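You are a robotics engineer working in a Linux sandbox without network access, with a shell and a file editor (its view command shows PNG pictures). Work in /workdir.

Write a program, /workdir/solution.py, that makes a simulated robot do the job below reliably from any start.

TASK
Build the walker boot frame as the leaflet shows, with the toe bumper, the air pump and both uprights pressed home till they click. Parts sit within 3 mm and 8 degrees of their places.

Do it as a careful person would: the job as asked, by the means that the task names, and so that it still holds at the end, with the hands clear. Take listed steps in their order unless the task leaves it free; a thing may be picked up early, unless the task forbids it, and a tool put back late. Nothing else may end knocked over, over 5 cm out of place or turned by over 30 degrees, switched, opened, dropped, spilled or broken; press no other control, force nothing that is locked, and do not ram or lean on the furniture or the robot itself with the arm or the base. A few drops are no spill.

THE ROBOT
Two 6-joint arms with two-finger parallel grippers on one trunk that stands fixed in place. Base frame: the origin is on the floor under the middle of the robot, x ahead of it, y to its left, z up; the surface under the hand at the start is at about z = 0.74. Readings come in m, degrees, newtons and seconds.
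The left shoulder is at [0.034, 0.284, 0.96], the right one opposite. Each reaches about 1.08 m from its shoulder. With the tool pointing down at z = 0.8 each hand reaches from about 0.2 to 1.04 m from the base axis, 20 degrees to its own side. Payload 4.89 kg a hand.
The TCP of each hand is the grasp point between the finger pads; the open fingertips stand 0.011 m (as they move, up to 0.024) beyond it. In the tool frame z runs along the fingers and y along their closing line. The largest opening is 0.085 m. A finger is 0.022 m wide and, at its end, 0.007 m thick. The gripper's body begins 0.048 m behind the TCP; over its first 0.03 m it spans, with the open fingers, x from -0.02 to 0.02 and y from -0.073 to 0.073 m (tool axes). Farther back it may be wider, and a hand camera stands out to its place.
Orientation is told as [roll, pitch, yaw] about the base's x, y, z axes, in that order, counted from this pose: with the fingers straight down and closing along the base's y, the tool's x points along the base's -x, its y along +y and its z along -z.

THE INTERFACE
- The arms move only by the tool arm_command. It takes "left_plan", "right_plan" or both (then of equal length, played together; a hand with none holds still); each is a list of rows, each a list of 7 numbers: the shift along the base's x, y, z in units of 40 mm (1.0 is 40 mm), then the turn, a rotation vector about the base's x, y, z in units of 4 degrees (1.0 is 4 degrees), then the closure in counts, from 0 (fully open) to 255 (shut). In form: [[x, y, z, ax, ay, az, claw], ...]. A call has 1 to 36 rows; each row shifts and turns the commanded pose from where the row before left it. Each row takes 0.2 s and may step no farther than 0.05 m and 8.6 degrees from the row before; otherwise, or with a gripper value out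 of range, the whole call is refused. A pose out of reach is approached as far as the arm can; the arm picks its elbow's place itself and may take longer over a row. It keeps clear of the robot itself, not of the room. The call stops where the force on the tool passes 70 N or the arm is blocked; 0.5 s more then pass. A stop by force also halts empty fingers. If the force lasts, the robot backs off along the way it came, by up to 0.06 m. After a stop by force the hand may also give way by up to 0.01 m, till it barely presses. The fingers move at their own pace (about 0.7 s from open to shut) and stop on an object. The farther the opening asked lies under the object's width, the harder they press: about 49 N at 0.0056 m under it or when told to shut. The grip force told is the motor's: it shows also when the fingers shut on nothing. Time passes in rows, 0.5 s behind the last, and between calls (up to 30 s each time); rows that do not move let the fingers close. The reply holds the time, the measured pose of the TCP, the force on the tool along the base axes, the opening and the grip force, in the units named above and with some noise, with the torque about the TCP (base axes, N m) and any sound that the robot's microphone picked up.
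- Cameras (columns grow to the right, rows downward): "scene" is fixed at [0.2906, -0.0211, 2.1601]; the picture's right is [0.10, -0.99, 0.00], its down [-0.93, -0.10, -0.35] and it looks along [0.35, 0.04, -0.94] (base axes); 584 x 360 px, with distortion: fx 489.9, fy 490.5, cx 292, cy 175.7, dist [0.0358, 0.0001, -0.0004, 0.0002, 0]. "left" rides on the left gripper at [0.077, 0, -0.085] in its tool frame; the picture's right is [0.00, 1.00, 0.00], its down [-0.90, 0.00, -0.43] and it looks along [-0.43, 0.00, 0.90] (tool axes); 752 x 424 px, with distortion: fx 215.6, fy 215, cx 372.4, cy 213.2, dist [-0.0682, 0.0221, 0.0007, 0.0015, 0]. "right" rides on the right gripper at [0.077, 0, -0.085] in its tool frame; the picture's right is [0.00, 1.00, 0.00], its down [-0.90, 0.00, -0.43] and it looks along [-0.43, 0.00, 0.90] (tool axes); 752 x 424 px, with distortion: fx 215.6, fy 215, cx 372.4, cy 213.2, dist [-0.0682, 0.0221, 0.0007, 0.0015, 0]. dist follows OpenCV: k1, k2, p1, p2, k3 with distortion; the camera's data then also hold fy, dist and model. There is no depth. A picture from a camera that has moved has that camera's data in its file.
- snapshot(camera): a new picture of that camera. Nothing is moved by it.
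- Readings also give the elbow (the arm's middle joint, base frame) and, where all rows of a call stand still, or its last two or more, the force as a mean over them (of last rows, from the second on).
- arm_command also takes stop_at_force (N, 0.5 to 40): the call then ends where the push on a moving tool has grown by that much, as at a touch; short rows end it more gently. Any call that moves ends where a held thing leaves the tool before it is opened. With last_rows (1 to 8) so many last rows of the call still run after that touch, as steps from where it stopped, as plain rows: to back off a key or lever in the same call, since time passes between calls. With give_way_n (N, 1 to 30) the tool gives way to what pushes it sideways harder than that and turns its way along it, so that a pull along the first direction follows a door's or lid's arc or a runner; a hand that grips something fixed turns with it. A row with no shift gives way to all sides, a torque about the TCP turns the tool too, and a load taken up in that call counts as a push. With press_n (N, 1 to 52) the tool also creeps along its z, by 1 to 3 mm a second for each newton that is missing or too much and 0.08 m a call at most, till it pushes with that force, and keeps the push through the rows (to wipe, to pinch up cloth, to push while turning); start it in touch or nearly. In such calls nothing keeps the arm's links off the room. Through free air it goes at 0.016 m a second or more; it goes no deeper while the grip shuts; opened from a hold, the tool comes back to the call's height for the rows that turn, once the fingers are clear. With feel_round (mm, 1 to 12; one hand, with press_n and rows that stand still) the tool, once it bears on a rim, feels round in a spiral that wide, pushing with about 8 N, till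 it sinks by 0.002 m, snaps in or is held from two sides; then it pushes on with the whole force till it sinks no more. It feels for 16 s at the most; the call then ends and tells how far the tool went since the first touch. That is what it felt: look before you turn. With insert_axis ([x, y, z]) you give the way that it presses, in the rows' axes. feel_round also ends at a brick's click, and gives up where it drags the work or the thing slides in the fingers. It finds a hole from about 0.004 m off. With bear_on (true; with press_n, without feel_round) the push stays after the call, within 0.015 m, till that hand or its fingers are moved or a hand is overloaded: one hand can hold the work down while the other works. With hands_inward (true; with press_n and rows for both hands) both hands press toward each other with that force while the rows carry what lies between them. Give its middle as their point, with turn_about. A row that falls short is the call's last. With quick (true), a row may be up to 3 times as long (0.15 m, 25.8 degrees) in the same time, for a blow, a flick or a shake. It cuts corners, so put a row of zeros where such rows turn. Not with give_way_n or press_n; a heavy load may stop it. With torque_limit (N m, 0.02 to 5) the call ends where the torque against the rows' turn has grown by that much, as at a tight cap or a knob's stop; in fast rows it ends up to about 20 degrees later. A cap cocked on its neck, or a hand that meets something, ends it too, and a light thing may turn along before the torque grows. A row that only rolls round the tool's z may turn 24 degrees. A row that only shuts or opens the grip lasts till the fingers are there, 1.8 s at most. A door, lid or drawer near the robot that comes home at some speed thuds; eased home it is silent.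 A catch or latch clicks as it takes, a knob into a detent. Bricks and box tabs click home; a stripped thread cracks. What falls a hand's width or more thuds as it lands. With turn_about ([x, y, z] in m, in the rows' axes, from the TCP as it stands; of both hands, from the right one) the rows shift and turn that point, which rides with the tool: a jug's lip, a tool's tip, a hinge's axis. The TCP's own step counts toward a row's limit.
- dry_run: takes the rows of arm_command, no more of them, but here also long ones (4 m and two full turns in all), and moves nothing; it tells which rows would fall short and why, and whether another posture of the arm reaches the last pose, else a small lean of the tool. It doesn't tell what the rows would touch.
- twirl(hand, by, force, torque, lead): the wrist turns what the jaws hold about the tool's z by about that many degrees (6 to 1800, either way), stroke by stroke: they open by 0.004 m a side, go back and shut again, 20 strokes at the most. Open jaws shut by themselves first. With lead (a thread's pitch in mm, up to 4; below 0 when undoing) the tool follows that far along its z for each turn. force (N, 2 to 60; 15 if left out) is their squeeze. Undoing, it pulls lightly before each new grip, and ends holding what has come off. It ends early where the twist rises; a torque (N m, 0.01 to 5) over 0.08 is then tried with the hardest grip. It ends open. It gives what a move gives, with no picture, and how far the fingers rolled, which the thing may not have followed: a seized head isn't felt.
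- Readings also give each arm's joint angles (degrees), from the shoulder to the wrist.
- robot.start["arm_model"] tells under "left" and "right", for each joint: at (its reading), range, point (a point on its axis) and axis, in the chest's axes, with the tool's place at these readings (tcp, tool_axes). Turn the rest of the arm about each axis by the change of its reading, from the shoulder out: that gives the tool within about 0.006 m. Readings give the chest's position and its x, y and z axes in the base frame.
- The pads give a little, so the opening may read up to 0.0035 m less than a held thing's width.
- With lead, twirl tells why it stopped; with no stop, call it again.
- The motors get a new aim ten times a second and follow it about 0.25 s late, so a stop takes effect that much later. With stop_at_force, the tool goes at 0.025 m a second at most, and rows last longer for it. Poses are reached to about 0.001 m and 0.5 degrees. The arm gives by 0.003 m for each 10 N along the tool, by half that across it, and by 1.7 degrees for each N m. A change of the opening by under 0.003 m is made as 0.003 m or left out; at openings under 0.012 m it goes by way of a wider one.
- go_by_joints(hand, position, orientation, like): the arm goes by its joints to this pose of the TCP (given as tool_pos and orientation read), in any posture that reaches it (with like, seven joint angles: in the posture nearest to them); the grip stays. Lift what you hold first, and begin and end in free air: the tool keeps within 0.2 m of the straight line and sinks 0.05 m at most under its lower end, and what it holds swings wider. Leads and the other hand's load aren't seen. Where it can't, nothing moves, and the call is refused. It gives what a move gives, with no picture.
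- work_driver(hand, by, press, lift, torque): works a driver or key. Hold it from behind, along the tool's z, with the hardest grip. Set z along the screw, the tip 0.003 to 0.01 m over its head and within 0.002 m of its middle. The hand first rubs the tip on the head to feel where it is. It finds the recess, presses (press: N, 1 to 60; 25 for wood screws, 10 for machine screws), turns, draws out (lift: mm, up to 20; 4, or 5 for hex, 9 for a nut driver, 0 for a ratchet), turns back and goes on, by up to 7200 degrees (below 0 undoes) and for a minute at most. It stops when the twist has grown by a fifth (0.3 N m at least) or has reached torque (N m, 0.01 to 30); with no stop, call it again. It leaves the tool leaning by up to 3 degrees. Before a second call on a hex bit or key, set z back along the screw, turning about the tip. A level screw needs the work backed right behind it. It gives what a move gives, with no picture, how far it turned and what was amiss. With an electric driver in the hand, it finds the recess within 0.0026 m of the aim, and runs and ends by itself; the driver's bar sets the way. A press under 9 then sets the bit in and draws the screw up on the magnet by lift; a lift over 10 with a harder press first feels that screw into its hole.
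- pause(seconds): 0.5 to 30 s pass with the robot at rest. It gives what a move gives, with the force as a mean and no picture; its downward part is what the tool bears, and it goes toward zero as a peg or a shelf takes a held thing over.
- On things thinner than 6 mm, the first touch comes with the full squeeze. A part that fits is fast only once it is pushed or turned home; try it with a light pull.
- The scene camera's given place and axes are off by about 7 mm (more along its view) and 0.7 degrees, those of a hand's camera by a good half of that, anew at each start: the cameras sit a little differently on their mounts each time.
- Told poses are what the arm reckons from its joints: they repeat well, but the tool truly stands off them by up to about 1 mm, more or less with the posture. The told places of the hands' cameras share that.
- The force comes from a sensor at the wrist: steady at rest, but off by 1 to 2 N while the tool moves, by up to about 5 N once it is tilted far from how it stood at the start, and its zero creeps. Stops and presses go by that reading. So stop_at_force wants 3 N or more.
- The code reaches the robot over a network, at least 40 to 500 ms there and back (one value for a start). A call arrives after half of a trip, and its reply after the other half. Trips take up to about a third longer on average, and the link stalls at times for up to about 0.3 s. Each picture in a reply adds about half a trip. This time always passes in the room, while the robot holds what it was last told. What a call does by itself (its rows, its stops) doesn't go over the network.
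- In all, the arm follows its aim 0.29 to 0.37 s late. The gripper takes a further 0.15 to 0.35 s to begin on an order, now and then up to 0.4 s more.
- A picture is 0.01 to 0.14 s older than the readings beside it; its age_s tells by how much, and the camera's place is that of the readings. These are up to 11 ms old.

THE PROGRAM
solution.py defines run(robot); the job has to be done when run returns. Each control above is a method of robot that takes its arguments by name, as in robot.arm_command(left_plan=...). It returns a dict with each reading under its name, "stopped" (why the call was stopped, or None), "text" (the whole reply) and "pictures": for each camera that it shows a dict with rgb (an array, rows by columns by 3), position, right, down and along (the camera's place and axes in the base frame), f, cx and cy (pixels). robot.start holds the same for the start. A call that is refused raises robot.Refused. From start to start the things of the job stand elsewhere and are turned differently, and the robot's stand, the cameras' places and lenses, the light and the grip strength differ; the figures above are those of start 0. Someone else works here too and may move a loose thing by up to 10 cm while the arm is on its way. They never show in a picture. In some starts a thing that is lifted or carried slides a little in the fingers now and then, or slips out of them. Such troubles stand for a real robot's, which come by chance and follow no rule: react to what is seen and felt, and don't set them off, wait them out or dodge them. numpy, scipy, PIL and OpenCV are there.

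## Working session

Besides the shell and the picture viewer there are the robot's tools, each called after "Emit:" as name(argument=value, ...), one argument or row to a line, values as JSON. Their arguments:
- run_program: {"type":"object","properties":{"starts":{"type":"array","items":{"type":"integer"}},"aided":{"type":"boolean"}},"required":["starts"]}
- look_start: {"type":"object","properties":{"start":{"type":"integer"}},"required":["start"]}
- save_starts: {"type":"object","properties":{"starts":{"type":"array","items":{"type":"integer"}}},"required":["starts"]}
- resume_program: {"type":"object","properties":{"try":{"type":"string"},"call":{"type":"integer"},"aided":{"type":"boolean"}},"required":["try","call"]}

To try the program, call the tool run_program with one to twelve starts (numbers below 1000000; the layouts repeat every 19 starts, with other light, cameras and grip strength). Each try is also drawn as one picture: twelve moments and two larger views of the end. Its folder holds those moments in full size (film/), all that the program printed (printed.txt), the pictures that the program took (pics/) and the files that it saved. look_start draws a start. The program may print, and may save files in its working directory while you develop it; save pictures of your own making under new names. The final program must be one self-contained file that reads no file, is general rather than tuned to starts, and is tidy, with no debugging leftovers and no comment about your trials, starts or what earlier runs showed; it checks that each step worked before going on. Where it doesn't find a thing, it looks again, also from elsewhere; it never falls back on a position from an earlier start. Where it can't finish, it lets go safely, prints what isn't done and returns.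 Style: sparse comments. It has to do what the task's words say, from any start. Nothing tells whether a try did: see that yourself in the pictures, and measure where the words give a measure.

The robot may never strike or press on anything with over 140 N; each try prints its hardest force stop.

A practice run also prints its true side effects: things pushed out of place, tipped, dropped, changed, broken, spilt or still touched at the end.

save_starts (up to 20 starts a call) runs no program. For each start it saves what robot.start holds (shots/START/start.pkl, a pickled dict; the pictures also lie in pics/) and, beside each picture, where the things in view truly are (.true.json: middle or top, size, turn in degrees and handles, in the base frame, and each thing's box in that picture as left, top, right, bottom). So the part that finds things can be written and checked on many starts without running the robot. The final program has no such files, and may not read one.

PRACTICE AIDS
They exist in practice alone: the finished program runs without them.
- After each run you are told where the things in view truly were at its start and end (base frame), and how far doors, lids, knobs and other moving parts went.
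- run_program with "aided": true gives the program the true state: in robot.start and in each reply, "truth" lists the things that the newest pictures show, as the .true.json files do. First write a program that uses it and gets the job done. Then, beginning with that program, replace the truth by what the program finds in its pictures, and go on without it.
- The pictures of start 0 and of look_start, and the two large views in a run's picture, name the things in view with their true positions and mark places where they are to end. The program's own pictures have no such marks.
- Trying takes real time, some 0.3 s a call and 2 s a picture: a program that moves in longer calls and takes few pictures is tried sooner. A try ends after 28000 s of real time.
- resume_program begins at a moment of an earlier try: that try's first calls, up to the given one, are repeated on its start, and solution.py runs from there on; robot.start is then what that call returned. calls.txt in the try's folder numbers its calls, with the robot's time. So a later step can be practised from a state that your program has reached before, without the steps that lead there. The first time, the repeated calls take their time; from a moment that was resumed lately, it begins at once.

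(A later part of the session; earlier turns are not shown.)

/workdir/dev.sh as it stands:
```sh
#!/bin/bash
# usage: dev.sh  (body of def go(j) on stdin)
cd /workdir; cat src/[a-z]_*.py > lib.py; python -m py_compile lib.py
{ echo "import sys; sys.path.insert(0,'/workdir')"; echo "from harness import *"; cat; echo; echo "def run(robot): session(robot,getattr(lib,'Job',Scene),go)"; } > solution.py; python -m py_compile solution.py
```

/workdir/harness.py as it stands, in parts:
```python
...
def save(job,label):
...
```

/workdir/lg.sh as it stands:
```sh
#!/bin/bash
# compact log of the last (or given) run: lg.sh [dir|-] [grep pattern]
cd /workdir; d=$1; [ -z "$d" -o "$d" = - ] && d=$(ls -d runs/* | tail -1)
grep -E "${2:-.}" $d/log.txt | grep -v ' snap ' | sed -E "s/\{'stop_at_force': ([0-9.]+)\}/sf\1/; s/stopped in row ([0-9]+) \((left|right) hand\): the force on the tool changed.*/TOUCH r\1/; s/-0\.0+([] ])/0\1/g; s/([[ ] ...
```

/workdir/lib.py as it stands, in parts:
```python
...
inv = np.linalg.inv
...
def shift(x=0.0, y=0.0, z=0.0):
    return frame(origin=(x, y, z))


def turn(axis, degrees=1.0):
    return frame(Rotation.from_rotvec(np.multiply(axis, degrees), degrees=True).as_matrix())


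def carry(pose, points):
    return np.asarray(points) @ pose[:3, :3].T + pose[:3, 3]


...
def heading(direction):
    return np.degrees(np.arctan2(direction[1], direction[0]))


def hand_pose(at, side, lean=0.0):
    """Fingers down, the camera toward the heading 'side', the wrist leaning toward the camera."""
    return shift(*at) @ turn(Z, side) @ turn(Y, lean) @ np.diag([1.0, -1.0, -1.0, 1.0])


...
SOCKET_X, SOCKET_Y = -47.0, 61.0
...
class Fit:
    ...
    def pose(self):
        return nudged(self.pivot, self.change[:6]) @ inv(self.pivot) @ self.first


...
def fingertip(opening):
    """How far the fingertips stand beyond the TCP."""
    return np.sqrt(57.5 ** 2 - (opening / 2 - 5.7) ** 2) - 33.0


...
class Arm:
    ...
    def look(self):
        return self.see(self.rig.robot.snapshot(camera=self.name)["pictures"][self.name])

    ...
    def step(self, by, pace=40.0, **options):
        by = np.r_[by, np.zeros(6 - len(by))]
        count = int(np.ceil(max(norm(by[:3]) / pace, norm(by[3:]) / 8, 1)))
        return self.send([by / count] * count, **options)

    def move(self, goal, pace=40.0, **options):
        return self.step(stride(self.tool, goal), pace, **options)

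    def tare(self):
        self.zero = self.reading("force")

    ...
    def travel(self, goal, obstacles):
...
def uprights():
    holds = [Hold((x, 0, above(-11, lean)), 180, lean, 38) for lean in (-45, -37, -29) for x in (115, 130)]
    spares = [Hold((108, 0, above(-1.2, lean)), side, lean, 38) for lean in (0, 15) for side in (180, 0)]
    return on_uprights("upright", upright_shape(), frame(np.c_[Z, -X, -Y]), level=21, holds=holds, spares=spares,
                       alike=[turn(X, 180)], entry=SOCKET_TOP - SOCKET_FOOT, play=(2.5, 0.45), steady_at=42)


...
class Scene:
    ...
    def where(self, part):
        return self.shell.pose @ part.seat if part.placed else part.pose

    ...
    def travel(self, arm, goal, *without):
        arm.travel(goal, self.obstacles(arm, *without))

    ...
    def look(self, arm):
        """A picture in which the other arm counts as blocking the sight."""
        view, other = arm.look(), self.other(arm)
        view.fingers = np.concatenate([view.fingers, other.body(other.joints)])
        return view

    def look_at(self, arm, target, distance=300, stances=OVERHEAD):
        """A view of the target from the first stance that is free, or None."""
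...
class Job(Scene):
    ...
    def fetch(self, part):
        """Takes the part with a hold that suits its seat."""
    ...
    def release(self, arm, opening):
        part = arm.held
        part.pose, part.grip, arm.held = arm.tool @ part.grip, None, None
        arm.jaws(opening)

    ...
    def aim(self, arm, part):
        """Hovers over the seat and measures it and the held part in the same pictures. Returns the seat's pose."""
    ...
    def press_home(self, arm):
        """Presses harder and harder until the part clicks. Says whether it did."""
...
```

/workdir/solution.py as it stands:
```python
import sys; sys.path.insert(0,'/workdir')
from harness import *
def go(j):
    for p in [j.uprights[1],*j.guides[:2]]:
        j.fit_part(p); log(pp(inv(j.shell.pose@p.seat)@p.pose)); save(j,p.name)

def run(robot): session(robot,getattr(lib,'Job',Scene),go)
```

View /workdir/v/a.png

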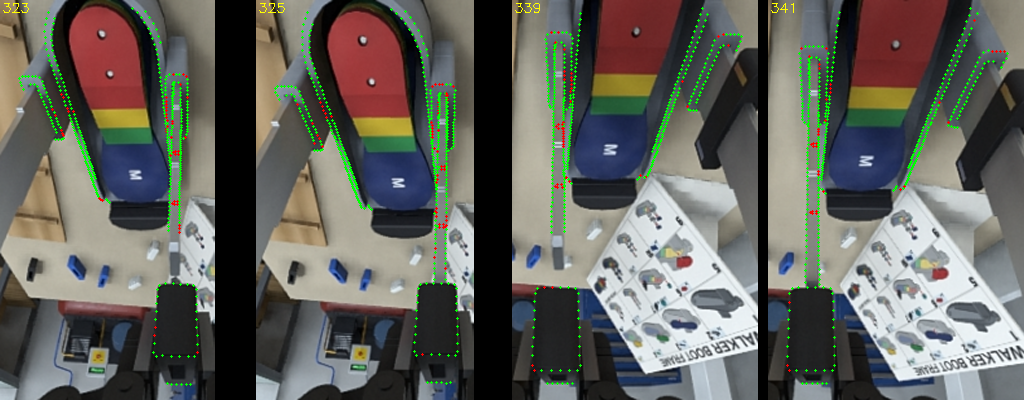

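```bash
cd /workdir && ./dev.sh <<'E'
def go(j):
    p=j.guides[1]
    arm,hold=j.fetch(p)
    j.travel(arm, shift(z=p.entry + 32) @ j.shell.pose @ p.seat @ inv(p.grip))
    seat=j.aim(arm,p); j.seat=seat
    log(pp(inv(j.shell.pose@p.seat)@seat))
    def tool(offset, z):
        return seat @ inv(p.seat) @ shift(*offset, z) @ p.seat @ inv(p.grip)
    arm.move(tool((0,0),p.entry+3)); arm.tare()
    arm.move(tool((0,0),70),stop_at_force=4)
    save(j,'above step')
    tgt=carry(j.shell.pose,(SOCKET_X,-SOCKET_Y,200))
    v=j.look_at(j.right,tgt,130,[(192,70),(192,60),(200,60),(210,50)])
    arm.move(tool((0,0),-3),stop_at_force=4)
    j.look(j.right); j.look(arm)
    for t in j.robot.truth:
        if 'upright'==t['name'][5:12] or 'wide' in t['name'] or 'shell' in t['name']: log({k:v for k,v in t.items() if k in('name','centre','yaw','size','tilt')})
    log(j.robot.truth[0].keys())
E
```

```text
(no output)
```

Emit:
resume_program(
  try="runs/022_start0",
  call=330,
  aided=true,
)

```text
start 0: the program ran to its end; ended at 615 s after 17 calls; force stops 0; side effects: wb wide0 is still touched; picture: runs/023_start0/film.png
truly, at the start (base frame, m): boot shell middle [0.902, 0.089, 0.787], turned -94.0 degrees; foam insole middle [0.726, -0.091, 0.762], turned -91.0 degrees; green heel wedge middle [0.802, 0.469, 0.744], turned -98.0 degrees; yellow heel wedge middle [0.906, 0.406, 0.744], turned -115.0 degrees; red heel wedge middle [0.688, 0.439, 0.744], turned -67.0 degrees; wide strap guide middle [0.683, -0.346, 0.754], turned -108.0 degrees; narrow strap guide middle [0.793, -0.314, 0.754], turned -74.0 degrees; upright tip middle [0.961, -0.21, 0.752], turned -101.0 degrees; wide strap guide middle [0.74, -0.333, 0.754], turned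 -92.0 degrees; narrow strap guide middle [0.852, -0.345, 0.754], turned -102.0 degrees; upright tip middle [0.932, -0.364, 0.752], turned -125.0 degrees; toe bumper middle [0.884, -0.169, 0.758], turned -96.0 degrees; air pump middle [1.047, 0.268, 0.757], turned -98.0 degrees; boot upright middle [0.695, 0.19, 0.761], turned -1.0 degrees; boot upright middle [0.771, 0.188, 0.761], turned -1.0 degrees; boot parts board middle [0.73, 0.042, 0.749], turned -91.0 degrees
truly, at the end (base frame, m): boot shell middle [0.896, 0.081, 0.787], turned -78.0 degrees; foam insole middle [0.898, 0.075, 0.776], turned -78.0 degrees; green heel wedge middle [0.887, 0.124, 0.784], turned -78.0 degrees; yellow heel wedge middle [0.883, 0.137, 0.793], turned -78.0 degrees; red heel wedge middle [0.881, 0.15, 0.802], turned -78.0 degrees; wide strap guide middle [0.827, 0.115, 0.949], turned -78.0 degrees; narrow strap guide middle [0.793, -0.314, 0.754], turned -74.0 degrees; upright tip middle [0.961, -0.21, 0.752], turned -101.0 degrees; wide strap guide middle [0.946, 0.14, 0.884], turned -78.0 degrees; narrow strap guide middle [0.852, -0.345, 0.754], turned -102.0 degrees; upright tip middle [0.932, -0.364, 0.752], turned -125.0 degrees; toe bumper middle [0.926, -0.063, 0.79], turned -79.0 degrees; air pump middle [0.865, 0.225, 0.817], turned -176.0 degrees; boot upright middle [0.826, 0.114, 0.893], turned -78.0 degrees; boot upright middle [0.946, 0.139, 0.893], turned -78.0 degrees; boot parts board middle [0.73, 0.042, 0.749], turned -91.0 degrees
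ckpt above step: 344
```

```bash
cd /workdir && W=165 ./lg.sh | tail -n +10; ls runs/023*/pics
```

```text
>> aim left near wide guide
 fit[grip] far wide guide v[339] sup0.77 n36 tinge1.00 d[0.15 -0.03 -0.44 0.16 0.09 -0.37 -0.01] [825.7 115.2 1031.6][-0.2 0 -77.9]
 fit[refit] shell v[339] sup0.79 n266 tinge-0.17 d[0.20 -0.06 -0.68 0.06 0 0.01 0] [896.2 81.1 739.4][0.1 0 -78.2]
 fit[aim] far upright v[339] sup0.83 n148 tinge-0.07 d[0.53 0.10 -0.01 0.03 -0.03 0.08 0] [826.8 114.8 785.3][-138.7 -89.9 150.5]
#340 t606.5 L n1 [0.9 -0.3 -24.3] c231 -> [823.0 131.6 1035.2] F[-0.4 1.9 2.7] w16.1 g33 
 fit[grip] far wide guide v[341] sup0.83 n36 tinge1.00 d[0 -0.02 -0.01 0 0 -0.02 -0.01] [826.9 114.5 1006.8][0.2 0 -78.4]
 fit[refit] shell v[339, 341] sup0.80 n544 tinge-0.15 d[0.13 -0.23 -1.05 0.13 0.01 -0.02 0] [896.3 81.0 739.1][0.1 0 -78.2]
 fit[aim] far upright v[339, 341] sup0.78 n246 tinge-0.30 d[0.11 0.91 -0.18 0.52 0.01 0.43 0] [826.8 115.5 784.6][-106.2 -89.6 118.5]
[-1.5 0.2 0.1][0 -0.4 0.5]
#342 t608.2 L n1 [-1.1 2.6 -4.4][-0 0 1] c231 -> [821.6 134.6 1031.0] F[0 2.2 2.9] w16.1 g33 
#343 t611.8 L n2 [0.6 -0.8 -63.2] c231 sf4 -> [822.4 133.8 967.5] F[-0.6 2.2 2.5] w16.1 g34 
#344 t612.9 L n1 [0 0.0 0] c231 -> [822.4 133.8 967.6] F[-0.6 2.2 2.3] w16.1 g33 
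== checkpoint above step call 344
#345 t614.5 L n2 [0 -0.5 -72.8] c231 sf4 -> [822.5 133.6 962.7] F[-0.5 2.5 3.9] w16.1 g34 TOUCH 
{'name': 'boot shell', 'centre': [0.896, 0.081, 0.787], 'size': [0.327, 0.141, 0.095], 'yaw': -78.0, 'tilt': 0}
{'name': 'wide strap guide', 'centre': [0.827, 0.115, 0.949], 'size': [0.075, 0.016, 0.028], 'yaw': -78.0, 'tilt': 1}
{'name': 'wide strap guide', 'centre': [0.946, 0.14, 0.884], 'size': [0.075, 0.016, 0.028], 'yaw': -78.0, 'tilt': 0}
{'name': 'boot upright', 'centre': [0.826, 0.114, 0.893], 'size': [0.044, 0.006, 0.215], 'yaw': -78.0, 'tilt': 0}
{'name': 'boot upright', 'centre': [0.946, 0.139, 0.893], 'size': [0.044, 0.006, 0.215], 'yaw': -78.0, 'tilt': 0}
dict_keys(['name', 'centre', 'size', 'yaw', 'tilt', 'foot_top_z'])
cpu 1.118447667
379_left.json
379_left.png
381_left.json
381_left.png
387_left.json
387_left.png
389_left.json
389_left.png
394_right.json
394_right.png
395_left.json
395_left.png
```

```bash
cd /workdir && ./dev.sh <<'E'
def go(j):
    p=j.guides[1]; arm=j.left
    seat=j.shell.pose@p.seat
    def tool(offset, z, yaw=0):
        return seat @ inv(p.seat) @ shift(*offset, z) @ p.seat @turn(Z,yaw)@ inv(p.grip)
    arm.move(tool((0,0),70)); arm.tare()
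    for y in (0,0.5,-0.5):
      for x in (-2,-1.3,-.65,0,.65,1.3,2):
        arm.move(tool((x,y),68))
        arm.move(tool((x,y),58),stop_at_force=4)
        P=inv(j.shell.pose@p.seat)@arm.tool@p.grip
        log('PROBE',x,y,pp(P),f(j.shell.pose[:3,:3].T@arm.force),j.reply.get('heard'))
        arm.step((68-P[2,3])*Z)
E
```

```text
(no output)
```

Emit:
resume_program(
  try="runs/023_start0",
  call=344,
)

```text
start 0: the program ran to its end; ended at 694 s after 64 calls; force stops 0; side effects: wb wide0 is still touched; picture: runs/024_start0/film.png
truly, at the start (base frame, m): boot shell middle [0.902, 0.089, 0.787], turned -94.0 degrees; foam insole middle [0.726, -0.091, 0.762], turned -91.0 degrees; green heel wedge middle [0.802, 0.469, 0.744], turned -98.0 degrees; yellow heel wedge middle [0.906, 0.406, 0.744], turned -115.0 degrees; red heel wedge middle [0.688, 0.439, 0.744], turned -67.0 degrees; wide strap guide middle [0.683, -0.346, 0.754], turned -108.0 degrees; narrow strap guide middle [0.793, -0.314, 0.754], turned -74.0 degrees; upright tip middle [0.961, -0.21, 0.752], turned -101.0 degrees; wide strap guide middle [0.74, -0.333, 0.754], turned -92.0 degrees; narrow strap guide middle [0.852, -0.345, 0.754], turned -102.0 degrees; upright tip middle [0.932, -0.364, 0.752], turned -125.0 degrees; toe bumper middle [0.884, -0.169, 0.758], turned -96.0 degrees; air pump middle [1.047, 0.268, 0.757], turned -98.0 degrees; boot upright middle [0.695, 0.19, 0.761], turned -1.0 degrees; boot upright middle [0.771, 0.188, 0.761], turned -1.0 degrees; boot parts board middle [0.73, 0.042, 0.749], turned -91.0 degrees
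truly, at the end (base frame, m): boot shell middle [0.896, 0.081, 0.787], turned -78.0 degrees; foam insole middle [0.897, 0.075, 0.776], turned -78.0 degrees; green heel wedge middle [0.887, 0.124, 0.784], turned -78.0 degrees; yellow heel wedge middle [0.883, 0.137, 0.793], turned -78.0 degrees; red heel wedge middle [0.881, 0.15, 0.802], turned -78.0 degrees; wide strap guide middle [0.826, 0.111, 0.952], turned -78.0 degrees; narrow strap guide middle [0.793, -0.314, 0.754], turned -74.0 degrees; upright tip middle [0.961, -0.21, 0.752], turned -101.0 degrees; wide strap guide middle [0.945, 0.14, 0.884], turned -78.0 degrees; narrow strap guide middle [0.852, -0.345, 0.754], turned -102.0 degrees; upright tip middle [0.932, -0.364, 0.752], turned -125.0 degrees; toe bumper middle [0.926, -0.063, 0.79], turned -79.0 degrees; air pump middle [0.865, 0.225, 0.817], turned -176.0 degrees; boot upright middle [0.826, 0.114, 0.892], turned -78.0 degrees; boot upright middle [0.946, 0.139, 0.893], turned -78.0 degrees; boot parts board middle [0.73, 0.042, 0.749], turned -91.0 degrees
```

```bash
cd /workdir && W=165 ./lg.sh - 'PROBE|heard'
```

```text
PROBE -2 0 [-2.1 -0.1 65.2][0 0.1 -0.1] [0.7 0 1.3] None
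PROBE -1.3 0 [-1.2 -0.1 58.0][0 -0.1 0.3] [3.1 -0.7 0.9] None
PROBE -0.65 0 [-1.0 0.4 65.5][0 0.1 -0.2] [-0.1 -0.4 1.4] None
PROBE 0 0 [0 0.3 58.6][0.4 -0.4 -0.1] [-0.1 -0.2 -0.2] None
PROBE 0.65 0 [0.9 0.4 65.4][0 0.1 0.3] [-0.1 -0.1 1.0] None
PROBE 1.3 0 [1.1 0 65.3][0 0.1 -0.3] [-0.4 -0.3 1.4] None
PROBE 2 0 [2.1 0 65.4][0 0.1 0.2] [-0.1 0.1 1.2] None
PROBE -2 0.5 [-2.2 0.2 65.3][0 0 -0.2] [0.2 -0.8 1.5] None
PROBE -1.3 0.5 [-1.2 0.5 65.3][0 0 0.3] [0.8 -0.7 1.2] None
#374 t651.1 L n1 [-0.1 -0.4 -10.3] c231 sf4 -> [823.5 132.5 962.9] F[-0.4 2.7 3.8] w16.1 g33 TOUCH {'heard': 'pop'} 
PROBE -0.65 0.5 [-0.8 1.0 65.0][0 0 -0.2] [-0.5 -0.3 1.1] pop
#375 t652.3 L n1 [0 0.0 3.0] c231 -> [822.9 132.6 965.7] F[-1.1 2.1 2.1] w16.1 g34 {'heard': 'snap'} 
PROBE 0 0.5 [0.2 0.7 57.6][0 0 -0.2] [0.3 -0.5 0.2] None
PROBE 0.65 0.5 [0.5 0.7 65.1][0 0 0.2] [0.3 -0.7 1.1] None
PROBE 1.3 0.5 [1.5 0.6 65.0][0.2 0 -0.1] [0.2 0 1.3] None
PROBE 2 0.5 [1.4 0.8 64.8][-0.1 0 -0.1] [-0.1 -0.8 0.9] None
PROBE -2 -0.5 [-2.0 0 64.9][0.2 0.1 -0.1] [0.4 0.2 1.1] None
PROBE -1.3 -0.5 [-0.8 -0.5 58.6][0 -0.4 0.2] [0.6 1.2 1.2] None
PROBE -0.65 -0.5 [-1.1 -0.5 65.2][0 0.2 0.2] [0.3 1.0 1.0] None
PROBE 0 -0.5 [0.4 -0.4 64.9][0 -0.3 -0.2] [0.5 0.4 1.3] None
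PROBE 0.65 -0.5 [1.3 -0.3 65.1][0 -0.1 -0.2] [0.2 -0.5 1.0] None
#404 t689.0 L n1 [-0.3 -0.3 -10.0] c231 sf4 -> [821.9 130.7 962.6] F[-0.6 2.3 3.4] w16.1 g34 TOUCH {'heard': 'pop'} 
PROBE 1.3 -0.5 [0.7 -0.8 64.7][0 0 0.3] [-0.1 -0.6 0.7] pop
#405 t690.2 L n1 [0 0.0 3.3] c231 -> [822.1 130.7 965.6] F[0 2.4 2.6] w16.1 g33 {'heard': 'snap'} 
PROBE 2 -0.5 [2.4 -0.4 64.9][0 -0.1 -0.1] [0.3 0.6 1.6] None
```

```bash
cd /workdir; ./dev.sh <<'E'
def go(j):
    p=j.guides[1]; arm=j.left
    seat=j.shell.pose@p.seat
    def tool(x,y, z, tilt=0):
        return seat @ inv(p.seat) @ shift(x,y, z) @ p.seat @turn(Y,tilt)@ inv(p.grip)
    arm.move(tool(0,0,72)); arm.tare()
    for way,ex,ey in [(-1,0,0),(-1,1.2,0),(-1,-1.2,0),(-1,.6,.5),(-1,-.6,-.5),(-1,0,.8),(-1,0,-.8),(1,0,0),(1,1,0),(1,-1,0),(-1,1.8,0),(-1,-1.8,0)]:
        out=[]
        for x,z,t in ((1,5,5),(1,0,5),(-1,0,5),(-1,-5,5),(0,-10,0)):
            s=arm.move(tool(way*x+ex,ey,65+z,way*t),stop_at_force=5)
            P=inv(j.shell.pose@p.seat)@arm.tool@p.grip
            out.append(f(P[:3,3]-[0,0,65])+('!' if s else '')+(j.reply.get('heard') or ''))
            if s: break
        log('PROBE',way,ex,ey,*out,f(j.shell.pose[:3,:3].T@arm.force))
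        arm.move(tool(0,0,72),pace=8)
E
```

```text
(no output)
```

Emit:
resume_program(
  try="runs/023_start0",
  call=344,
)

```text
start 0: the program ran to its end; ended at 687 s after 57 calls; force stops 0; side effects: wb wide0 is still touched; picture: runs/025_start0/film.png
truly, at the start (base frame, m): boot shell middle [0.902, 0.089, 0.787], turned -94.0 degrees; foam insole middle [0.726, -0.091, 0.762], turned -91.0 degrees; green heel wedge middle [0.802, 0.469, 0.744], turned -98.0 degrees; yellow heel wedge middle [0.906, 0.406, 0.744], turned -115.0 degrees; red heel wedge middle [0.688, 0.439, 0.744], turned -67.0 degrees; wide strap guide middle [0.683, -0.346, 0.754], turned -108.0 degrees; narrow strap guide middle [0.793, -0.314, 0.754], turned -74.0 degrees; upright tip middle [0.961, -0.21, 0.752], turned -101.0 degrees; wide strap guide middle [0.74, -0.333, 0.754], turned -92.0 degrees; narrow strap guide middle [0.852, -0.345, 0.754], turned -102.0 degrees; upright tip middle [0.932, -0.364, 0.752], turned -125.0 degrees; toe bumper middle [0.884, -0.169, 0.758], turned -96.0 degrees; air pump middle [1.047, 0.268, 0.757], turned -98.0 degrees; boot upright middle [0.695, 0.19, 0.761], turned -1.0 degrees; boot upright middle [0.771, 0.188, 0.761], turned -1.0 degrees; boot parts board middle [0.73, 0.042, 0.749], turned -91.0 degrees
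truly, at the end (base frame, m): boot shell middle [0.895, 0.081, 0.787], turned -78.0 degrees; foam insole middle [0.897, 0.074, 0.776], turned -77.0 degrees; green heel wedge middle [0.886, 0.123, 0.784], turned -77.0 degrees; yellow heel wedge middle [0.883, 0.136, 0.793], turned -77.0 degrees; red heel wedge middle [0.88, 0.149, 0.802], turned -78.0 degrees; wide strap guide middle [0.826, 0.115, 0.956], turned -78.0 degrees; narrow strap guide middle [0.793, -0.314, 0.754], turned -74.0 degrees; upright tip middle [0.961, -0.21, 0.752], turned -101.0 degrees; wide strap guide middle [0.945, 0.139, 0.884], turned -78.0 degrees; narrow strap guide middle [0.852, -0.345, 0.754], turned -102.0 degrees; upright tip middle [0.932, -0.364, 0.752], turned -125.0 degrees; toe bumper middle [0.927, -0.063, 0.79], turned -78.0 degrees; air pump middle [0.864, 0.224, 0.817], turned -175.0 degrees; boot upright middle [0.826, 0.113, 0.893], turned -78.0 degrees; boot upright middle [0.945, 0.139, 0.893], turned -78.0 degrees; boot parts board middle [0.73, 0.042, 0.749], turned -91.0 degrees
```

```bash
cd /workdir && W=165 ./lg.sh - 'PROBE|heard'
```

```text
#349 t619.1 L n1 [-0.4 -0.3 -4.8] c231 sf5 -> [822.2 132.3 956.5] F[-0.1 2.8 3.0] w16.1 g34 {'heard': 'pop'} 
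#350 t620.5 L n1 [0.4 -0.8 -3.6][5 1 0] c231 sf5 -> [822.2 131.3 952.5] F[0 1.2 2.1] w16.1 g34 {'heard': 'snap'} 
PROBE -1 0 0 [-1.4 -0.4 6.0] [-1.0 -0.2 -0.7] [0.8 0.5 -0.2] [1.6 -0.4 -4.7]pop [0.1 -0.4 -10.4]snap [1.1 0.2 -0.4]
#352 t623.2 L n1 [-0.6 2.4 -3.5][-5 -1 -0] c231 sf5 -> [822.0 134.0 966.4] F[-0.3 2.7 2.7] w16.1 g34 {'heard': 'pop'} 
#353 t624.8 L n1 [0.2 -0.3 -5.2] c231 sf5 -> [822.3 133.7 963.1] F[-1.2 1.1 3.8] w16.1 g34 TOUCH {'heard': 'snap'} 
PROBE -1 1.2 0 [-0.1 0 5.2]pop [0.2 0 1.9]!snap [0.9 -1.0 1.3]
#355 t627.3 L n1 [-0.4 3.9 -3.4][-5 -1 0] c231 sf5 -> [822.0 135.4 966.3] F[0.2 2.1 3.1] w16.1 g34 {'heard': 'pop'} 
PROBE -1 -1.2 0 [-1.6 0.3 5.1]pop [-2.5 0.1 1.8] [-1.9 0.3 1.8]! [0.1 0 3.6]
PROBE -1 0.6 0.5 [-0.9 0.6 5.4] [-0.5 0.8 1.7]! [0.1 0.1 1.6]
PROBE -1 -0.6 -0.5 [-1.6 -0.4 5.7] [-1.5 -0.2 -0.6] [0.5 -0.3 0.2] [0.5 -1.6 -5.0] [-1.4 -0.1 -10.0] [0.6 0 0]
PROBE -1 0 0.8 [-1.3 0.3 5.6] [-1.1 0.8 1.8] [-0.1 0.8 1.8] [-0.3 1.2 1.4]! [-0.6 -0.2 0.6]
PROBE -1 0 -0.8 [-1.3 -0.8 4.7] [-1.0 -1.0 -0.2] [1.0 -1.3 -0.1] [1.1 -0.4 -4.8] [0.3 -0.7 -8.9] [0.1 -0.7 0.6]
PROBE 1 0 0 [0.8 0.2 5.2] [0.5 0.6 0] [-0.2 -0.5 0.1] [-1.2 0.3 -5.5] [0.1 -0.3 -9.6] [0.2 0.2 0.5]
PROBE 1 1 0 [1.9 -0.2 5.1] [1.9 -0.2 0.1] [0.6 -0.1 -0.2] [0.3 0 -5.1] [0.4 0.1 -9.9] [0.2 -0.1 -0.2]
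PROBE 1 -1 0 [-0.6 0.4 5.5] [0.3 -0.1 1.8]! [-0.5 0 1.1]
PROBE -1 1.8 0 [0.1 0.1 5.6] [0.9 -0.3 1.2]! [-0.9 -0.1 1.4]
PROBE -1 -1.8 0 [-2.6 0.6 4.3] [-2.7 -0.7 0] [-1.5 0.2 -0.2] [-0.1 0.3 -1.9]! [-0.7 0.2 1.7]
```

```bash
cd /workdir && ./dev.sh <<'E'
def go(j):
    p=j.guides[1]; arm=j.left
    seat=j.shell.pose@p.seat
    def tool(x,y, z, tilt=0):
        return seat @ inv(p.seat) @ shift(x,y, z) @ p.seat @turn(Y,tilt)@ inv(p.grip)
    arm.move(tool(0,0,80)); arm.tare()
    def rep():
        P=inv(j.shell.pose@p.seat)@arm.tool@p.grip
        return f(P[:2,3])+f((j.shell.pose[:3,:3].T@arm.force)[:2])+(j.reply.get('heard') or '')
    for d,b in (((0,1),0),((0,-1),0),((1,0),3),((-1,0),3)):
        out=[]
        for k in (.5,1,1.5,2,2.5):
            arm.move(tool(*np.multiply(d,k+b),80)); out.append(rep())
            if 'pop' in out[-1]: break
        arm.move(tool(0,0,80)); out.append(rep())
        arm.move(tool(0,0,80)); out.append(rep())
        log('PROBE',d,*out)
    arm.move(tool(0,0,68)); arm.move(tool(0,0,60),stop_at_force=4)
    j.release(arm,28); p.placed=True; arm.step(-45*arm.tool[:3,2])
    up=j.uprights[1]; top=j.where(up)@np.array([215,0,0,1.])
    arm.claw=255; g=hand_pose(top[:3],heading(j.shell.pose[:3,0])+90,0)@shift(z=-fingertip(0))
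    j.travel(arm,shift(z=20)@g); arm.tare(); arm.move(shift(z=-5)@g,stop_at_force=4); j.press_home(arm)
E
```

```text
(no output)
```

Emit:
resume_program(
  try="runs/023_start0",
  call=344,
)

```text
start 0: the program ran to its end; ended at 679 s after 50 calls; force stops 0; side effects: none; picture: runs/026_start0/film.png
truly, at the start (base frame, m): boot shell middle [0.902, 0.089, 0.787], turned -94.0 degrees; foam insole middle [0.726, -0.091, 0.762], turned -91.0 degrees; green heel wedge middle [0.802, 0.469, 0.744], turned -98.0 degrees; yellow heel wedge middle [0.906, 0.406, 0.744], turned -115.0 degrees; red heel wedge middle [0.688, 0.439, 0.744], turned -67.0 degrees; wide strap guide middle [0.683, -0.346, 0.754], turned -108.0 degrees; narrow strap guide middle [0.793, -0.314, 0.754], turned -74.0 degrees; upright tip middle [0.961, -0.21, 0.752], turned -101.0 degrees; wide strap guide middle [0.74, -0.333, 0.754], turned -92.0 degrees; narrow strap guide middle [0.852, -0.345, 0.754], turned -102.0 degrees; upright tip middle [0.932, -0.364, 0.752], turned -125.0 degrees; toe bumper middle [0.884, -0.169, 0.758], turned -96.0 degrees; air pump middle [1.047, 0.268, 0.757], turned -98.0 degrees; boot upright middle [0.695, 0.19, 0.761], turned -1.0 degrees; boot upright middle [0.771, 0.188, 0.761], turned -1.0 degrees; boot parts board middle [0.73, 0.042, 0.749], turned -91.0 degrees
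truly, at the end (base frame, m): boot shell middle [0.894, 0.082, 0.787], turned -79.0 degrees; foam insole middle [0.896, 0.075, 0.776], turned -79.0 degrees; green heel wedge middle [0.886, 0.125, 0.784], turned -79.0 degrees; yellow heel wedge middle [0.882, 0.137, 0.793], turned -79.0 degrees; red heel wedge middle [0.88, 0.15, 0.802], turned -79.0 degrees; wide strap guide middle [0.824, 0.115, 0.884], turned -78.0 degrees; narrow strap guide middle [0.793, -0.314, 0.754], turned -74.0 degrees; upright tip middle [0.961, -0.21, 0.752], turned -101.0 degrees; wide strap guide middle [0.945, 0.139, 0.884], turned -79.0 degrees; narrow strap guide middle [0.852, -0.345, 0.754], turned -102.0 degrees; upright tip middle [0.932, -0.364, 0.752], turned -125.0 degrees; toe bumper middle [0.922, -0.063, 0.79], turned -79.0 degrees; air pump middle [0.866, 0.226, 0.817], turned -177.0 degrees; boot upright middle [0.825, 0.116, 0.893], turned -78.0 degrees; boot upright middle [0.945, 0.139, 0.893], turned -79.0 degrees; boot parts board middle [0.73, 0.042, 0.749], turned -91.0 degrees
```

```bash
cd /workdir && W=265 ./lg.sh - 'PROBE'; W=150 ./lg.sh | tail -32 | head -24
```

```text
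PROBE (0, 1) [0.1 0.3][0.1 0.2] [0.2 0.6][0.5 -0.7] [0.3 1.1][-0.2 -2.2] [-0.4 2.4][0.5 -2.4] [-0.9 2.2][0.1 -2.6] [0.5 0.8][0 -0.3] [0.2 0.1][0.5 0]
PROBE (0, -1) [0 -0.6][0.2 2.2] [0.2 -1.3][0.7 2.0] [0.6 -0.8][0.7 2.3] [-0.8 -2.1][0.6 2.8] [-0.3 -2.4][-0.6 2.7] [0.4 -0.3][0.4 0.7] [0.3 -0.2][0.3 0.4]
PROBE (1, 0) [2.8 -0.3][-1.1 0.1] [4.2 0.4][-0.2 0]pop [-0.1 0.1][0.3 -0.8]snap [0.2 0][0.5 -0.3]
PROBE (-1, 0) [-3.6 0.1][1.7 -0.1] [-3.5 0.1][0.3 0] [-3.7 -0.2][2.1 -0.9] [-6.1 -0.2][0.3 -0.2]pop [0 0.2][-0.4 0] [0.1 0.2][-0.4 0]
#367 t641.0 L n1 [-0.1 1.1 0.1] c231 -> [821.3 137.4 978.1] F[-0.5 2.0 2.4] w16.1 g34 {'heard': 'pop'} 
#368 t642.1 L n1 [1.3 -5.9 -0.2] c231 -> [822.7 131.4 978.0] F[-0.5 2.7 2.3] w16.1 g33 
#369 t643.3 L n1 [-0.1 0.1 -0.1] c231 -> [822.7 131.4 978.1] F[-0.5 2.7 2.4] w16.1 g34 
PROBE (-1, 0) [-3.6 0.1][1.7 -0.1] [-3.5 0.1][0.3 0] [-3.7 -0.2][2.1 -0.9] [-6.1 -0.2][0.3 -0.2]pop [0 0.2][-0.4 0] [0.1 0.2][-0.4 0]
#370 t644.5 L n1 [-0.1 0.1 -12.2] c231 -> [823.0 131.4 965.7] F[-0.3 2.3 2.7] w16.1 g33 
#371 t645.9 L n1 [-0.4 0.1 -7.8] c231 sf4 -> [822.0 132.1 963.1] F[-0.5 2.0 4.0] w16.1 g33 TOUCH 
#372 t648.0 L n3 [0 0.0 0] c171 -> [822.0 132.1 963.1] F[-0.3 2.0 3.0] w28.0 g0 
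#373 t649.3 L n2 [-6.2 28.2 34.5] c171 -> [815.7 159.8 997.7] F[-0.3 1.7 2.5] w28.0 g0 
#374 t654.0 L n18 [10.4 -45.7 46.2][43 -21 -83] c255 -> [826.4 114.1 1043.8] F[-1.3 -0.3 -0.1] w0.0 g39 
#375 t656.2 L n1 [-0.3 0 -24.9] c255 sf4 -> [825.8 114.6 1023.7] F[-0.9 0.8 1.0] w0.0 g39 TOUCH {'heard': 'snap'} 
>> press_home left
#376 t657.4 L n1 [0.1 0.2 -3.2] c255 -> [825.8 114.5 1023.7] F[-1.5 0.8 5.5] w0.0 g39 
#377 t658.5 L n1 [0 0.2 -3.2] c255 -> [825.8 114.5 1023.6] F[-2.5 1.1 12.4] w0.0 g39 
#378 t659.7 L n1 [-0.2 0.3 -3.2] c255 -> [825.7 114.5 1023.6] F[-2.2 1.1 17.7] w0.0 g39 
#379 t661.0 L n1 [-0.2 0.3 -3.2] c255 -> [825.4 114.9 1023.6] F[-1.3 -1.1 24.0] w0.0 g39 
#380 t662.2 L n1 [0 -0.1 -3.2] c255 -> [825.5 114.7 1023.6] F[-1.9 0.4 29.2] w0.0 g38 
#381 t663.5 L n1 [-0.1 0.1 -3.2] c255 -> [825.5 114.9 1023.5] F[-2.5 -0.5 34.1] w0.0 g38 
#382 t664.7 L n1 [-0.2 0 -3.2] c255 -> [825.5 114.7 1023.5] F[-3.3 1.2 39.2] w0.0 g39 
#383 t665.8 L n1 [-0.3 0.3 -3.2] c255 -> [825.4 114.9 1023.5] F[-3.3 -0.3 45.5] w0.0 g39 
#384 t667.1 L n1 [-0.3 0 -3.2] c255 -> [824.7 114.8 1023.5] F[-1.9 -0.6 50.9] w0.0 g39 
#385 t668.3 L n1 [-0.1 -0.1 -3.2] c255 -> [825.0 114.9 1023.5] F[-2.0 -0.4 56.1] w0.0 g39 
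#386 t669.5 L n1 [-0.1 0 4.0] c255 -> [825.2 114.7 1023.5] F[-1.9 -0.5 49.3] w0.0 g39 
#387 t670.7 L n1 [-0.1 0 4.0] c255 -> [824.6 114.8 1023.6] F[-1.4 -0.9 42.3] w0.0 g39 
#388 t671.9 L n1 [0 0 4.0] c255 -> [825.0 114.8 1023.5] F[-1.1 -0.9 35.4] w0.0 g39 
```

```bash
cd /workdir
W=150 ./lg.sh runs/018_start0 | awk '/>> aim left pump/,/>> fit_part bumper/' | head -32; W=150 ./lg.sh runs/018_start0 | awk '/>> aim .* bumper/,/press_home/' | head -14;  W=150 ./lg.sh runs/018_start0 | awk '/>> fit_part insole/,/>> fit_part yellow/' | grep -v '^ fit' | head -40
```

```text
>> aim left pump
#136 t273.1 L n15 [-176.7 -38.8 79.4][-4 4 -78] c171 -> [863.9 229.2 874.6] F[0 1.1 1.5] w32.9 g26 other[-3 -2 26]
 fit[grip] pump v[137] sup0.69 n40 tinge0.89 d[0.19 -0.10 0.12 0.04 0.42 -0.04 -0.03] [865.2 224.6 842.5][0.1 0.5 -78.4]
 fit[refit] shell v[137] sup0.74 n132 tinge0.82 d[-0.11 -0.10 -0.73 0.05 0.05 0.22 0] [894.5 80.4 739.1][0 0.0 -78.2]
#138 t274.8 L n1 [-0.9 -0.3 -24.2] c171 -> [863.3 228.3 850.5] F[-0.1 0.5 1.4] w36.4 g40 other[-3 -1 26]
 fit[grip] pump v[139] sup0.63 n39 tinge0.85 d[0 -0.18 -0.34 0.06 0.52 -0.05 -0.01] [863.6 223.6 818.7][0 0.9 -78.4]
 fit[refit] shell v[137, 139] sup0.76 n163 tinge-0.04 d[0.61 -0.09 -0.76 -0.02 0.02 0.13 0] [894.8 79.8 739.2][0 0 -78.1]
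>> slide_in left pump 
#140 t276.4 L n1 [0.7 0.3 -4.5][-1 -0 0] c171 -> [863.6 229.4 846.2] F[-0.3 0.7 2.2] w37.1 g49 other[-3 -1 26]
#141 t278.1 L n1 [0.4 -0.8 -18.2] c171 sf8 -> [864.0 229.1 838.7] F[-3.9 1.8 3.3] w37.1 g49 TOUCH 
#142 t280.2 L n1 [-0.2 0.5 2.5] c171 -> [863.8 229.1 842.3] F[0 0.9 1.5] w37.1 g49 
#143 t281.6 L n1 [0 0.5 -14.3] c171 sf8 -> [863.7 229.3 838.0] F[0.1 0.9 1.7] w37.1 g48 TOUCH 
<< slide_in 6.986515642358802
>> press_home left
#144 t282.8 L n1 [0.2 -0.5 -2.9] c171 -> [863.4 229.5 835.4] F[-0.7 0.6 2.0] w37.1 g49 
#145 t284.0 L n1 [0 -0.6 -2.9] c171 -> [863.5 229.2 833.2] F[-1.0 2.8 1.9] w37.1 g49 
#146 t285.3 L n1 [0 -0.1 -2.8] c171 -> [863.4 228.9 832.0] F[-1.2 3.9 4.9] w37.1 g49 
#147 t286.5 L n1 [-0.1 0.1 -2.7] c171 -> [863.5 228.9 831.8] F[-2.6 3.9 10.9] w37.1 g49 
#148 t287.7 L n1 [-0.3 0.1 -2.7] c171 -> [863.7 229.0 831.7] F[-3.2 3.8 14.6] w37.1 g49 
#149 t288.9 L n1 [-0.5 0.1 -2.7] c171 -> [863.6 229.9 830.9] F[-1.7 2.6 19.1] w37.1 g49 
#150 t290.1 L n1 [-0.2 -0.2 -2.8] c171 -> [863.2 230.3 829.9] F[-3.1 4.2 21.8] w37.1 g48 {'heard': 'snap'} 
#151 t291.3 L n1 [-0.5 1.2 3.8] c171 -> [863.2 229.9 830.2] F[-0.1 2.2 14.5] w37.1 g49 
#152 t292.4 L n1 [-0.2 1.1 3.8] c171 -> [863.2 229.8 830.3] F[2.5 -1.6 8.9] w37.1 g49 
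#153 t293.6 L n1 [0.4 0.1 2.3] c171 -> [863.2 229.4 830.7] F[2.9 -1.8 5.8] w37.1 g49 
#154 t294.9 L n1 [0.5 -0.2 1.2] c171 -> [863.2 229.3 830.8] F[0.5 -1.7 4.1] w37.1 g49 
#155 t296.0 L n1 [0.1 -0.3 0.7] c171 -> [863.2 229.4 830.8] F[0.9 -1.7 2.1] w37.1 g49 
#156 t297.2 L n1 [0.2 -0.4 0.1] c171 -> [863.2 229.4 830.8] F[0.1 0.3 1.8] w37.1 g49 
<< press_home True
#157 t299.2 L n3 [0 0.0 0] c93 -> [863.2 229.4 830.9] F[-0.3 0.6 1.5] w54.2 g0 
#158 t300.7 L n2 [-4.1 19.3 40.4] c93 -> [858.6 249.1 870.8] F[0.1 0.7 1.4] w54.2 g0 
#159 t301.9 R n1 [0 0.0 40.0] c255 -> [899.2 35.7 842.5] F[-2.3 -0.9 -1.2] w0.0 g40 
#160 t303.1 L n1 [0 0.0 0] c93 -> [858.7 249.2 870.9] F[-0.6 1.3 1.4] w54.2 g0 
>> aim right bumper
#176 t331.5 R n4 [43.0 104.6 47.9][0 -0 18] c188 -> [921.5 -63.9 851.0] F[-1.5 -1.2 -1.6] w30.4 g48 other[-4 -1 24]
 fit[grip] bumper v[177] sup0.63 n84 tinge0.98 d[-0.21 0 0.33 -0.47 0.09 0.16 -0.03] [925.1 -63.1 813.3][0.1 0.3 -78.2]
 fit[refit] shell v[177] sup0.89 n262 tinge-0.08 d[0.23 -1.17 -0.59 -0.08 0.04 -0.45 0] [894.8 79.5 739.5][-0.1 0 -78.5]
#178 t334.1 R n1 [-1.0 -0.8 -24.9] c188 -> [921.2 -65.0 825.2] F[-0.4 -0.8 -1.4] w31.8 g49 other[-4 0 24]
 fit[grip] bumper v[179] sup0.58 n85 tinge0.99 d[0.05 -0.06 -0.02 -0.29 0.22 -0.22 0.02] [924.1 -64.3 787.5][-0.5 0.6 -78.4]
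 fit[refit] shell v[177, 179] sup0.88 n440 tinge0.12 d[0.25 0.05 -0.45 -0.15 0.04 0.03 0] [894.8 79.3 739.6][-0.2 0 -78.5]
>> slide_in right bumper 
#180 t335.9 R n1 [-0.2 0.3 -3.0] c188 -> [920.8 -63.9 822.5] F[-0.6 -1.3 -0.7] w31.8 g49 other[-4 0 24]
#181 t337.6 R n1 [0.1 -0.8 -16.3] c188 sf8 -> [920.9 -64.2 810.9] F[-0.1 -0.5 0.7] w31.8 g49 TOUCH other[-4 -0 8]
<< slide_in 1.6949477839442215
>> press_home right
>> fit_part insole
>> pick left insole [94.0 0 21.7][180.0 0 180.0]
#57 t146.5 L n6 [-99.0 -196.8 -64.9][0 1 -14] c50 -> [726.9 -83.6 829.2] F[-1.1 -1.0 0] w68.3 g0 
#59 t148.1 L n1 [-0.4 0.1 -37.2] c50 -> [726.2 -83.9 792.9] F[-0.6 -0.4 -0.4] w68.3 g0 
#61 t150.1 L n1 [0.2 0.1 -13.4] c50 sf5 -> [726.3 -84.1 779.2] F[-0.7 -0.8 0] w68.3 g0 
#62 t152.5 L n3 [0 0.0 0] c92 -> [726.1 -83.1 778.5] F[-0.8 0.2 0] w55.3 g2 LEFT-TOOL 
#63 t153.7 L n1 [0 0.0 25.0] c92 -> [726.0 -83.2 803.5] F[-1.1 -0.2 -0.4] w54.9 g1 
>> aim left insole
#64 t156.9 L n11 [167.6 164.4 57.1][0 -0 13] c92 -> [894.0 81.1 860.5] F[-1.2 -0.4 -0.2] w54.9 g1 
#66 t158.7 L n1 [0.4 -0.5 -24.8][-1 -0 0] c92 -> [894.4 81.1 835.5] F[-1.0 -1.1 -0.2] w55.3 g1 
>> slide_in left insole 
#68 t160.4 L n1 [0.2 -0.1 -4.1] c92 -> [894.3 81.1 831.9] F[-0.9 -0.2 -0.4] w54.9 g1 
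#69 t163.3 L n2 [0.3 -0.1 -42.5] c92 sf4 -> [895.1 81.0 791.7] F[-0.7 -0.7 0.5] w55.3 g2 TOUCH 
<< slide_in -0.7125471178578978
#70 t165.3 L n3 [0 0.0 0] c68 -> [895.1 81.0 791.7] F[-1.0 -0.6 -0.3] w62.6 g0 
#71 t166.8 L n2 [-0.1 0.5 45.0] c68 -> [895.1 81.2 836.2] F[-0.7 -0.3 -0.4] w62.6 g0 
#72 t167.9 L n1 [0 0.0 0] c68 -> [895.1 81.2 836.1] F[-0.7 -0.3 -0.1] w62.6 g0 
== checkpoint insole call 72
>> fit_part green wedge
>> pick left green wedge [88.0 0 21.8][180.0 0 180.0]
#73 t172.5 L n17 [-96.7 351.7 -24.7][1 0 -20] c51 -> [797.7 432.7 811.6] F[-1.3 -0.8 -0.4] w67.9 g0 
#75 t174.2 L n1 [-0.6 -0.4 -37.6] c51 -> [797.1 432.8 774.3] F[-0.4 -0.8 0.4] w67.9 g0 
#77 t176.1 L n1 [0 -0.5 -13.4] c51 sf5 -> [797.3 431.9 761.2] F[-1.2 -0.4 0.5] w67.9 g0 
#78 t178.1 L n3 [0 0.0 0] c90 -> [797.3 431.8 761.4] F[-1.1 -0.6 1.3] w55.6 g3 
#79 t179.3 L n1 [0 0.0 25.0] c90 -> [796.9 431.7 785.3] F[-0.9 -0.9 -0.6] w55.6 g2 
>> aim left green wedge
#80 t183.2 L n14 [96.2 -345.6 76.5][0 1 19] c90 -> [893.6 86.1 862.3] F[-0.1 -0.2 -0.5] w55.6 g3 
#82 t184.8 L n1 [-0.7 0 -25.4][-0 -0 1] c90 -> [892.9 85.8 836.9] F[-0.7 -0.4 -0.5] w55.6 g3 
>> slide_in left green wedge 
#84 t186.6 L n1 [0.1 0.1 -3.8] c90 -> [893.0 85.8 833.0] F[-0.7 -0.5 -0.3] w55.6 g2 
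#85 t188.8 L n1 [0 0.1 -33.9] c90 sf4 -> [893.3 86.3 810.1] F[-0.9 -0.3 0.5] w55.6 g2 TOUCH 
<< slide_in 8.006505820086208
#86 t190.8 L n3 [0 0.0 0] c69 -> [893.2 86.3 810.1] F[-1.0 -0.3 -0.2] w62.3 g0 
#87 t192.1 L n2 [0.1 0.3 45.0] c69 -> [893.2 86.3 854.7] F[-0.8 -0.7 -0.6] w62.3 g0 
#88 t193.3 L n1 [0 0.0 0] c69 -> [893.1 86.3 854.5] F[-0.7 -1.0 -0.5] w62.3 g0 
== checkpoint green wedge call 88
>> fit_part yellow wedge
```

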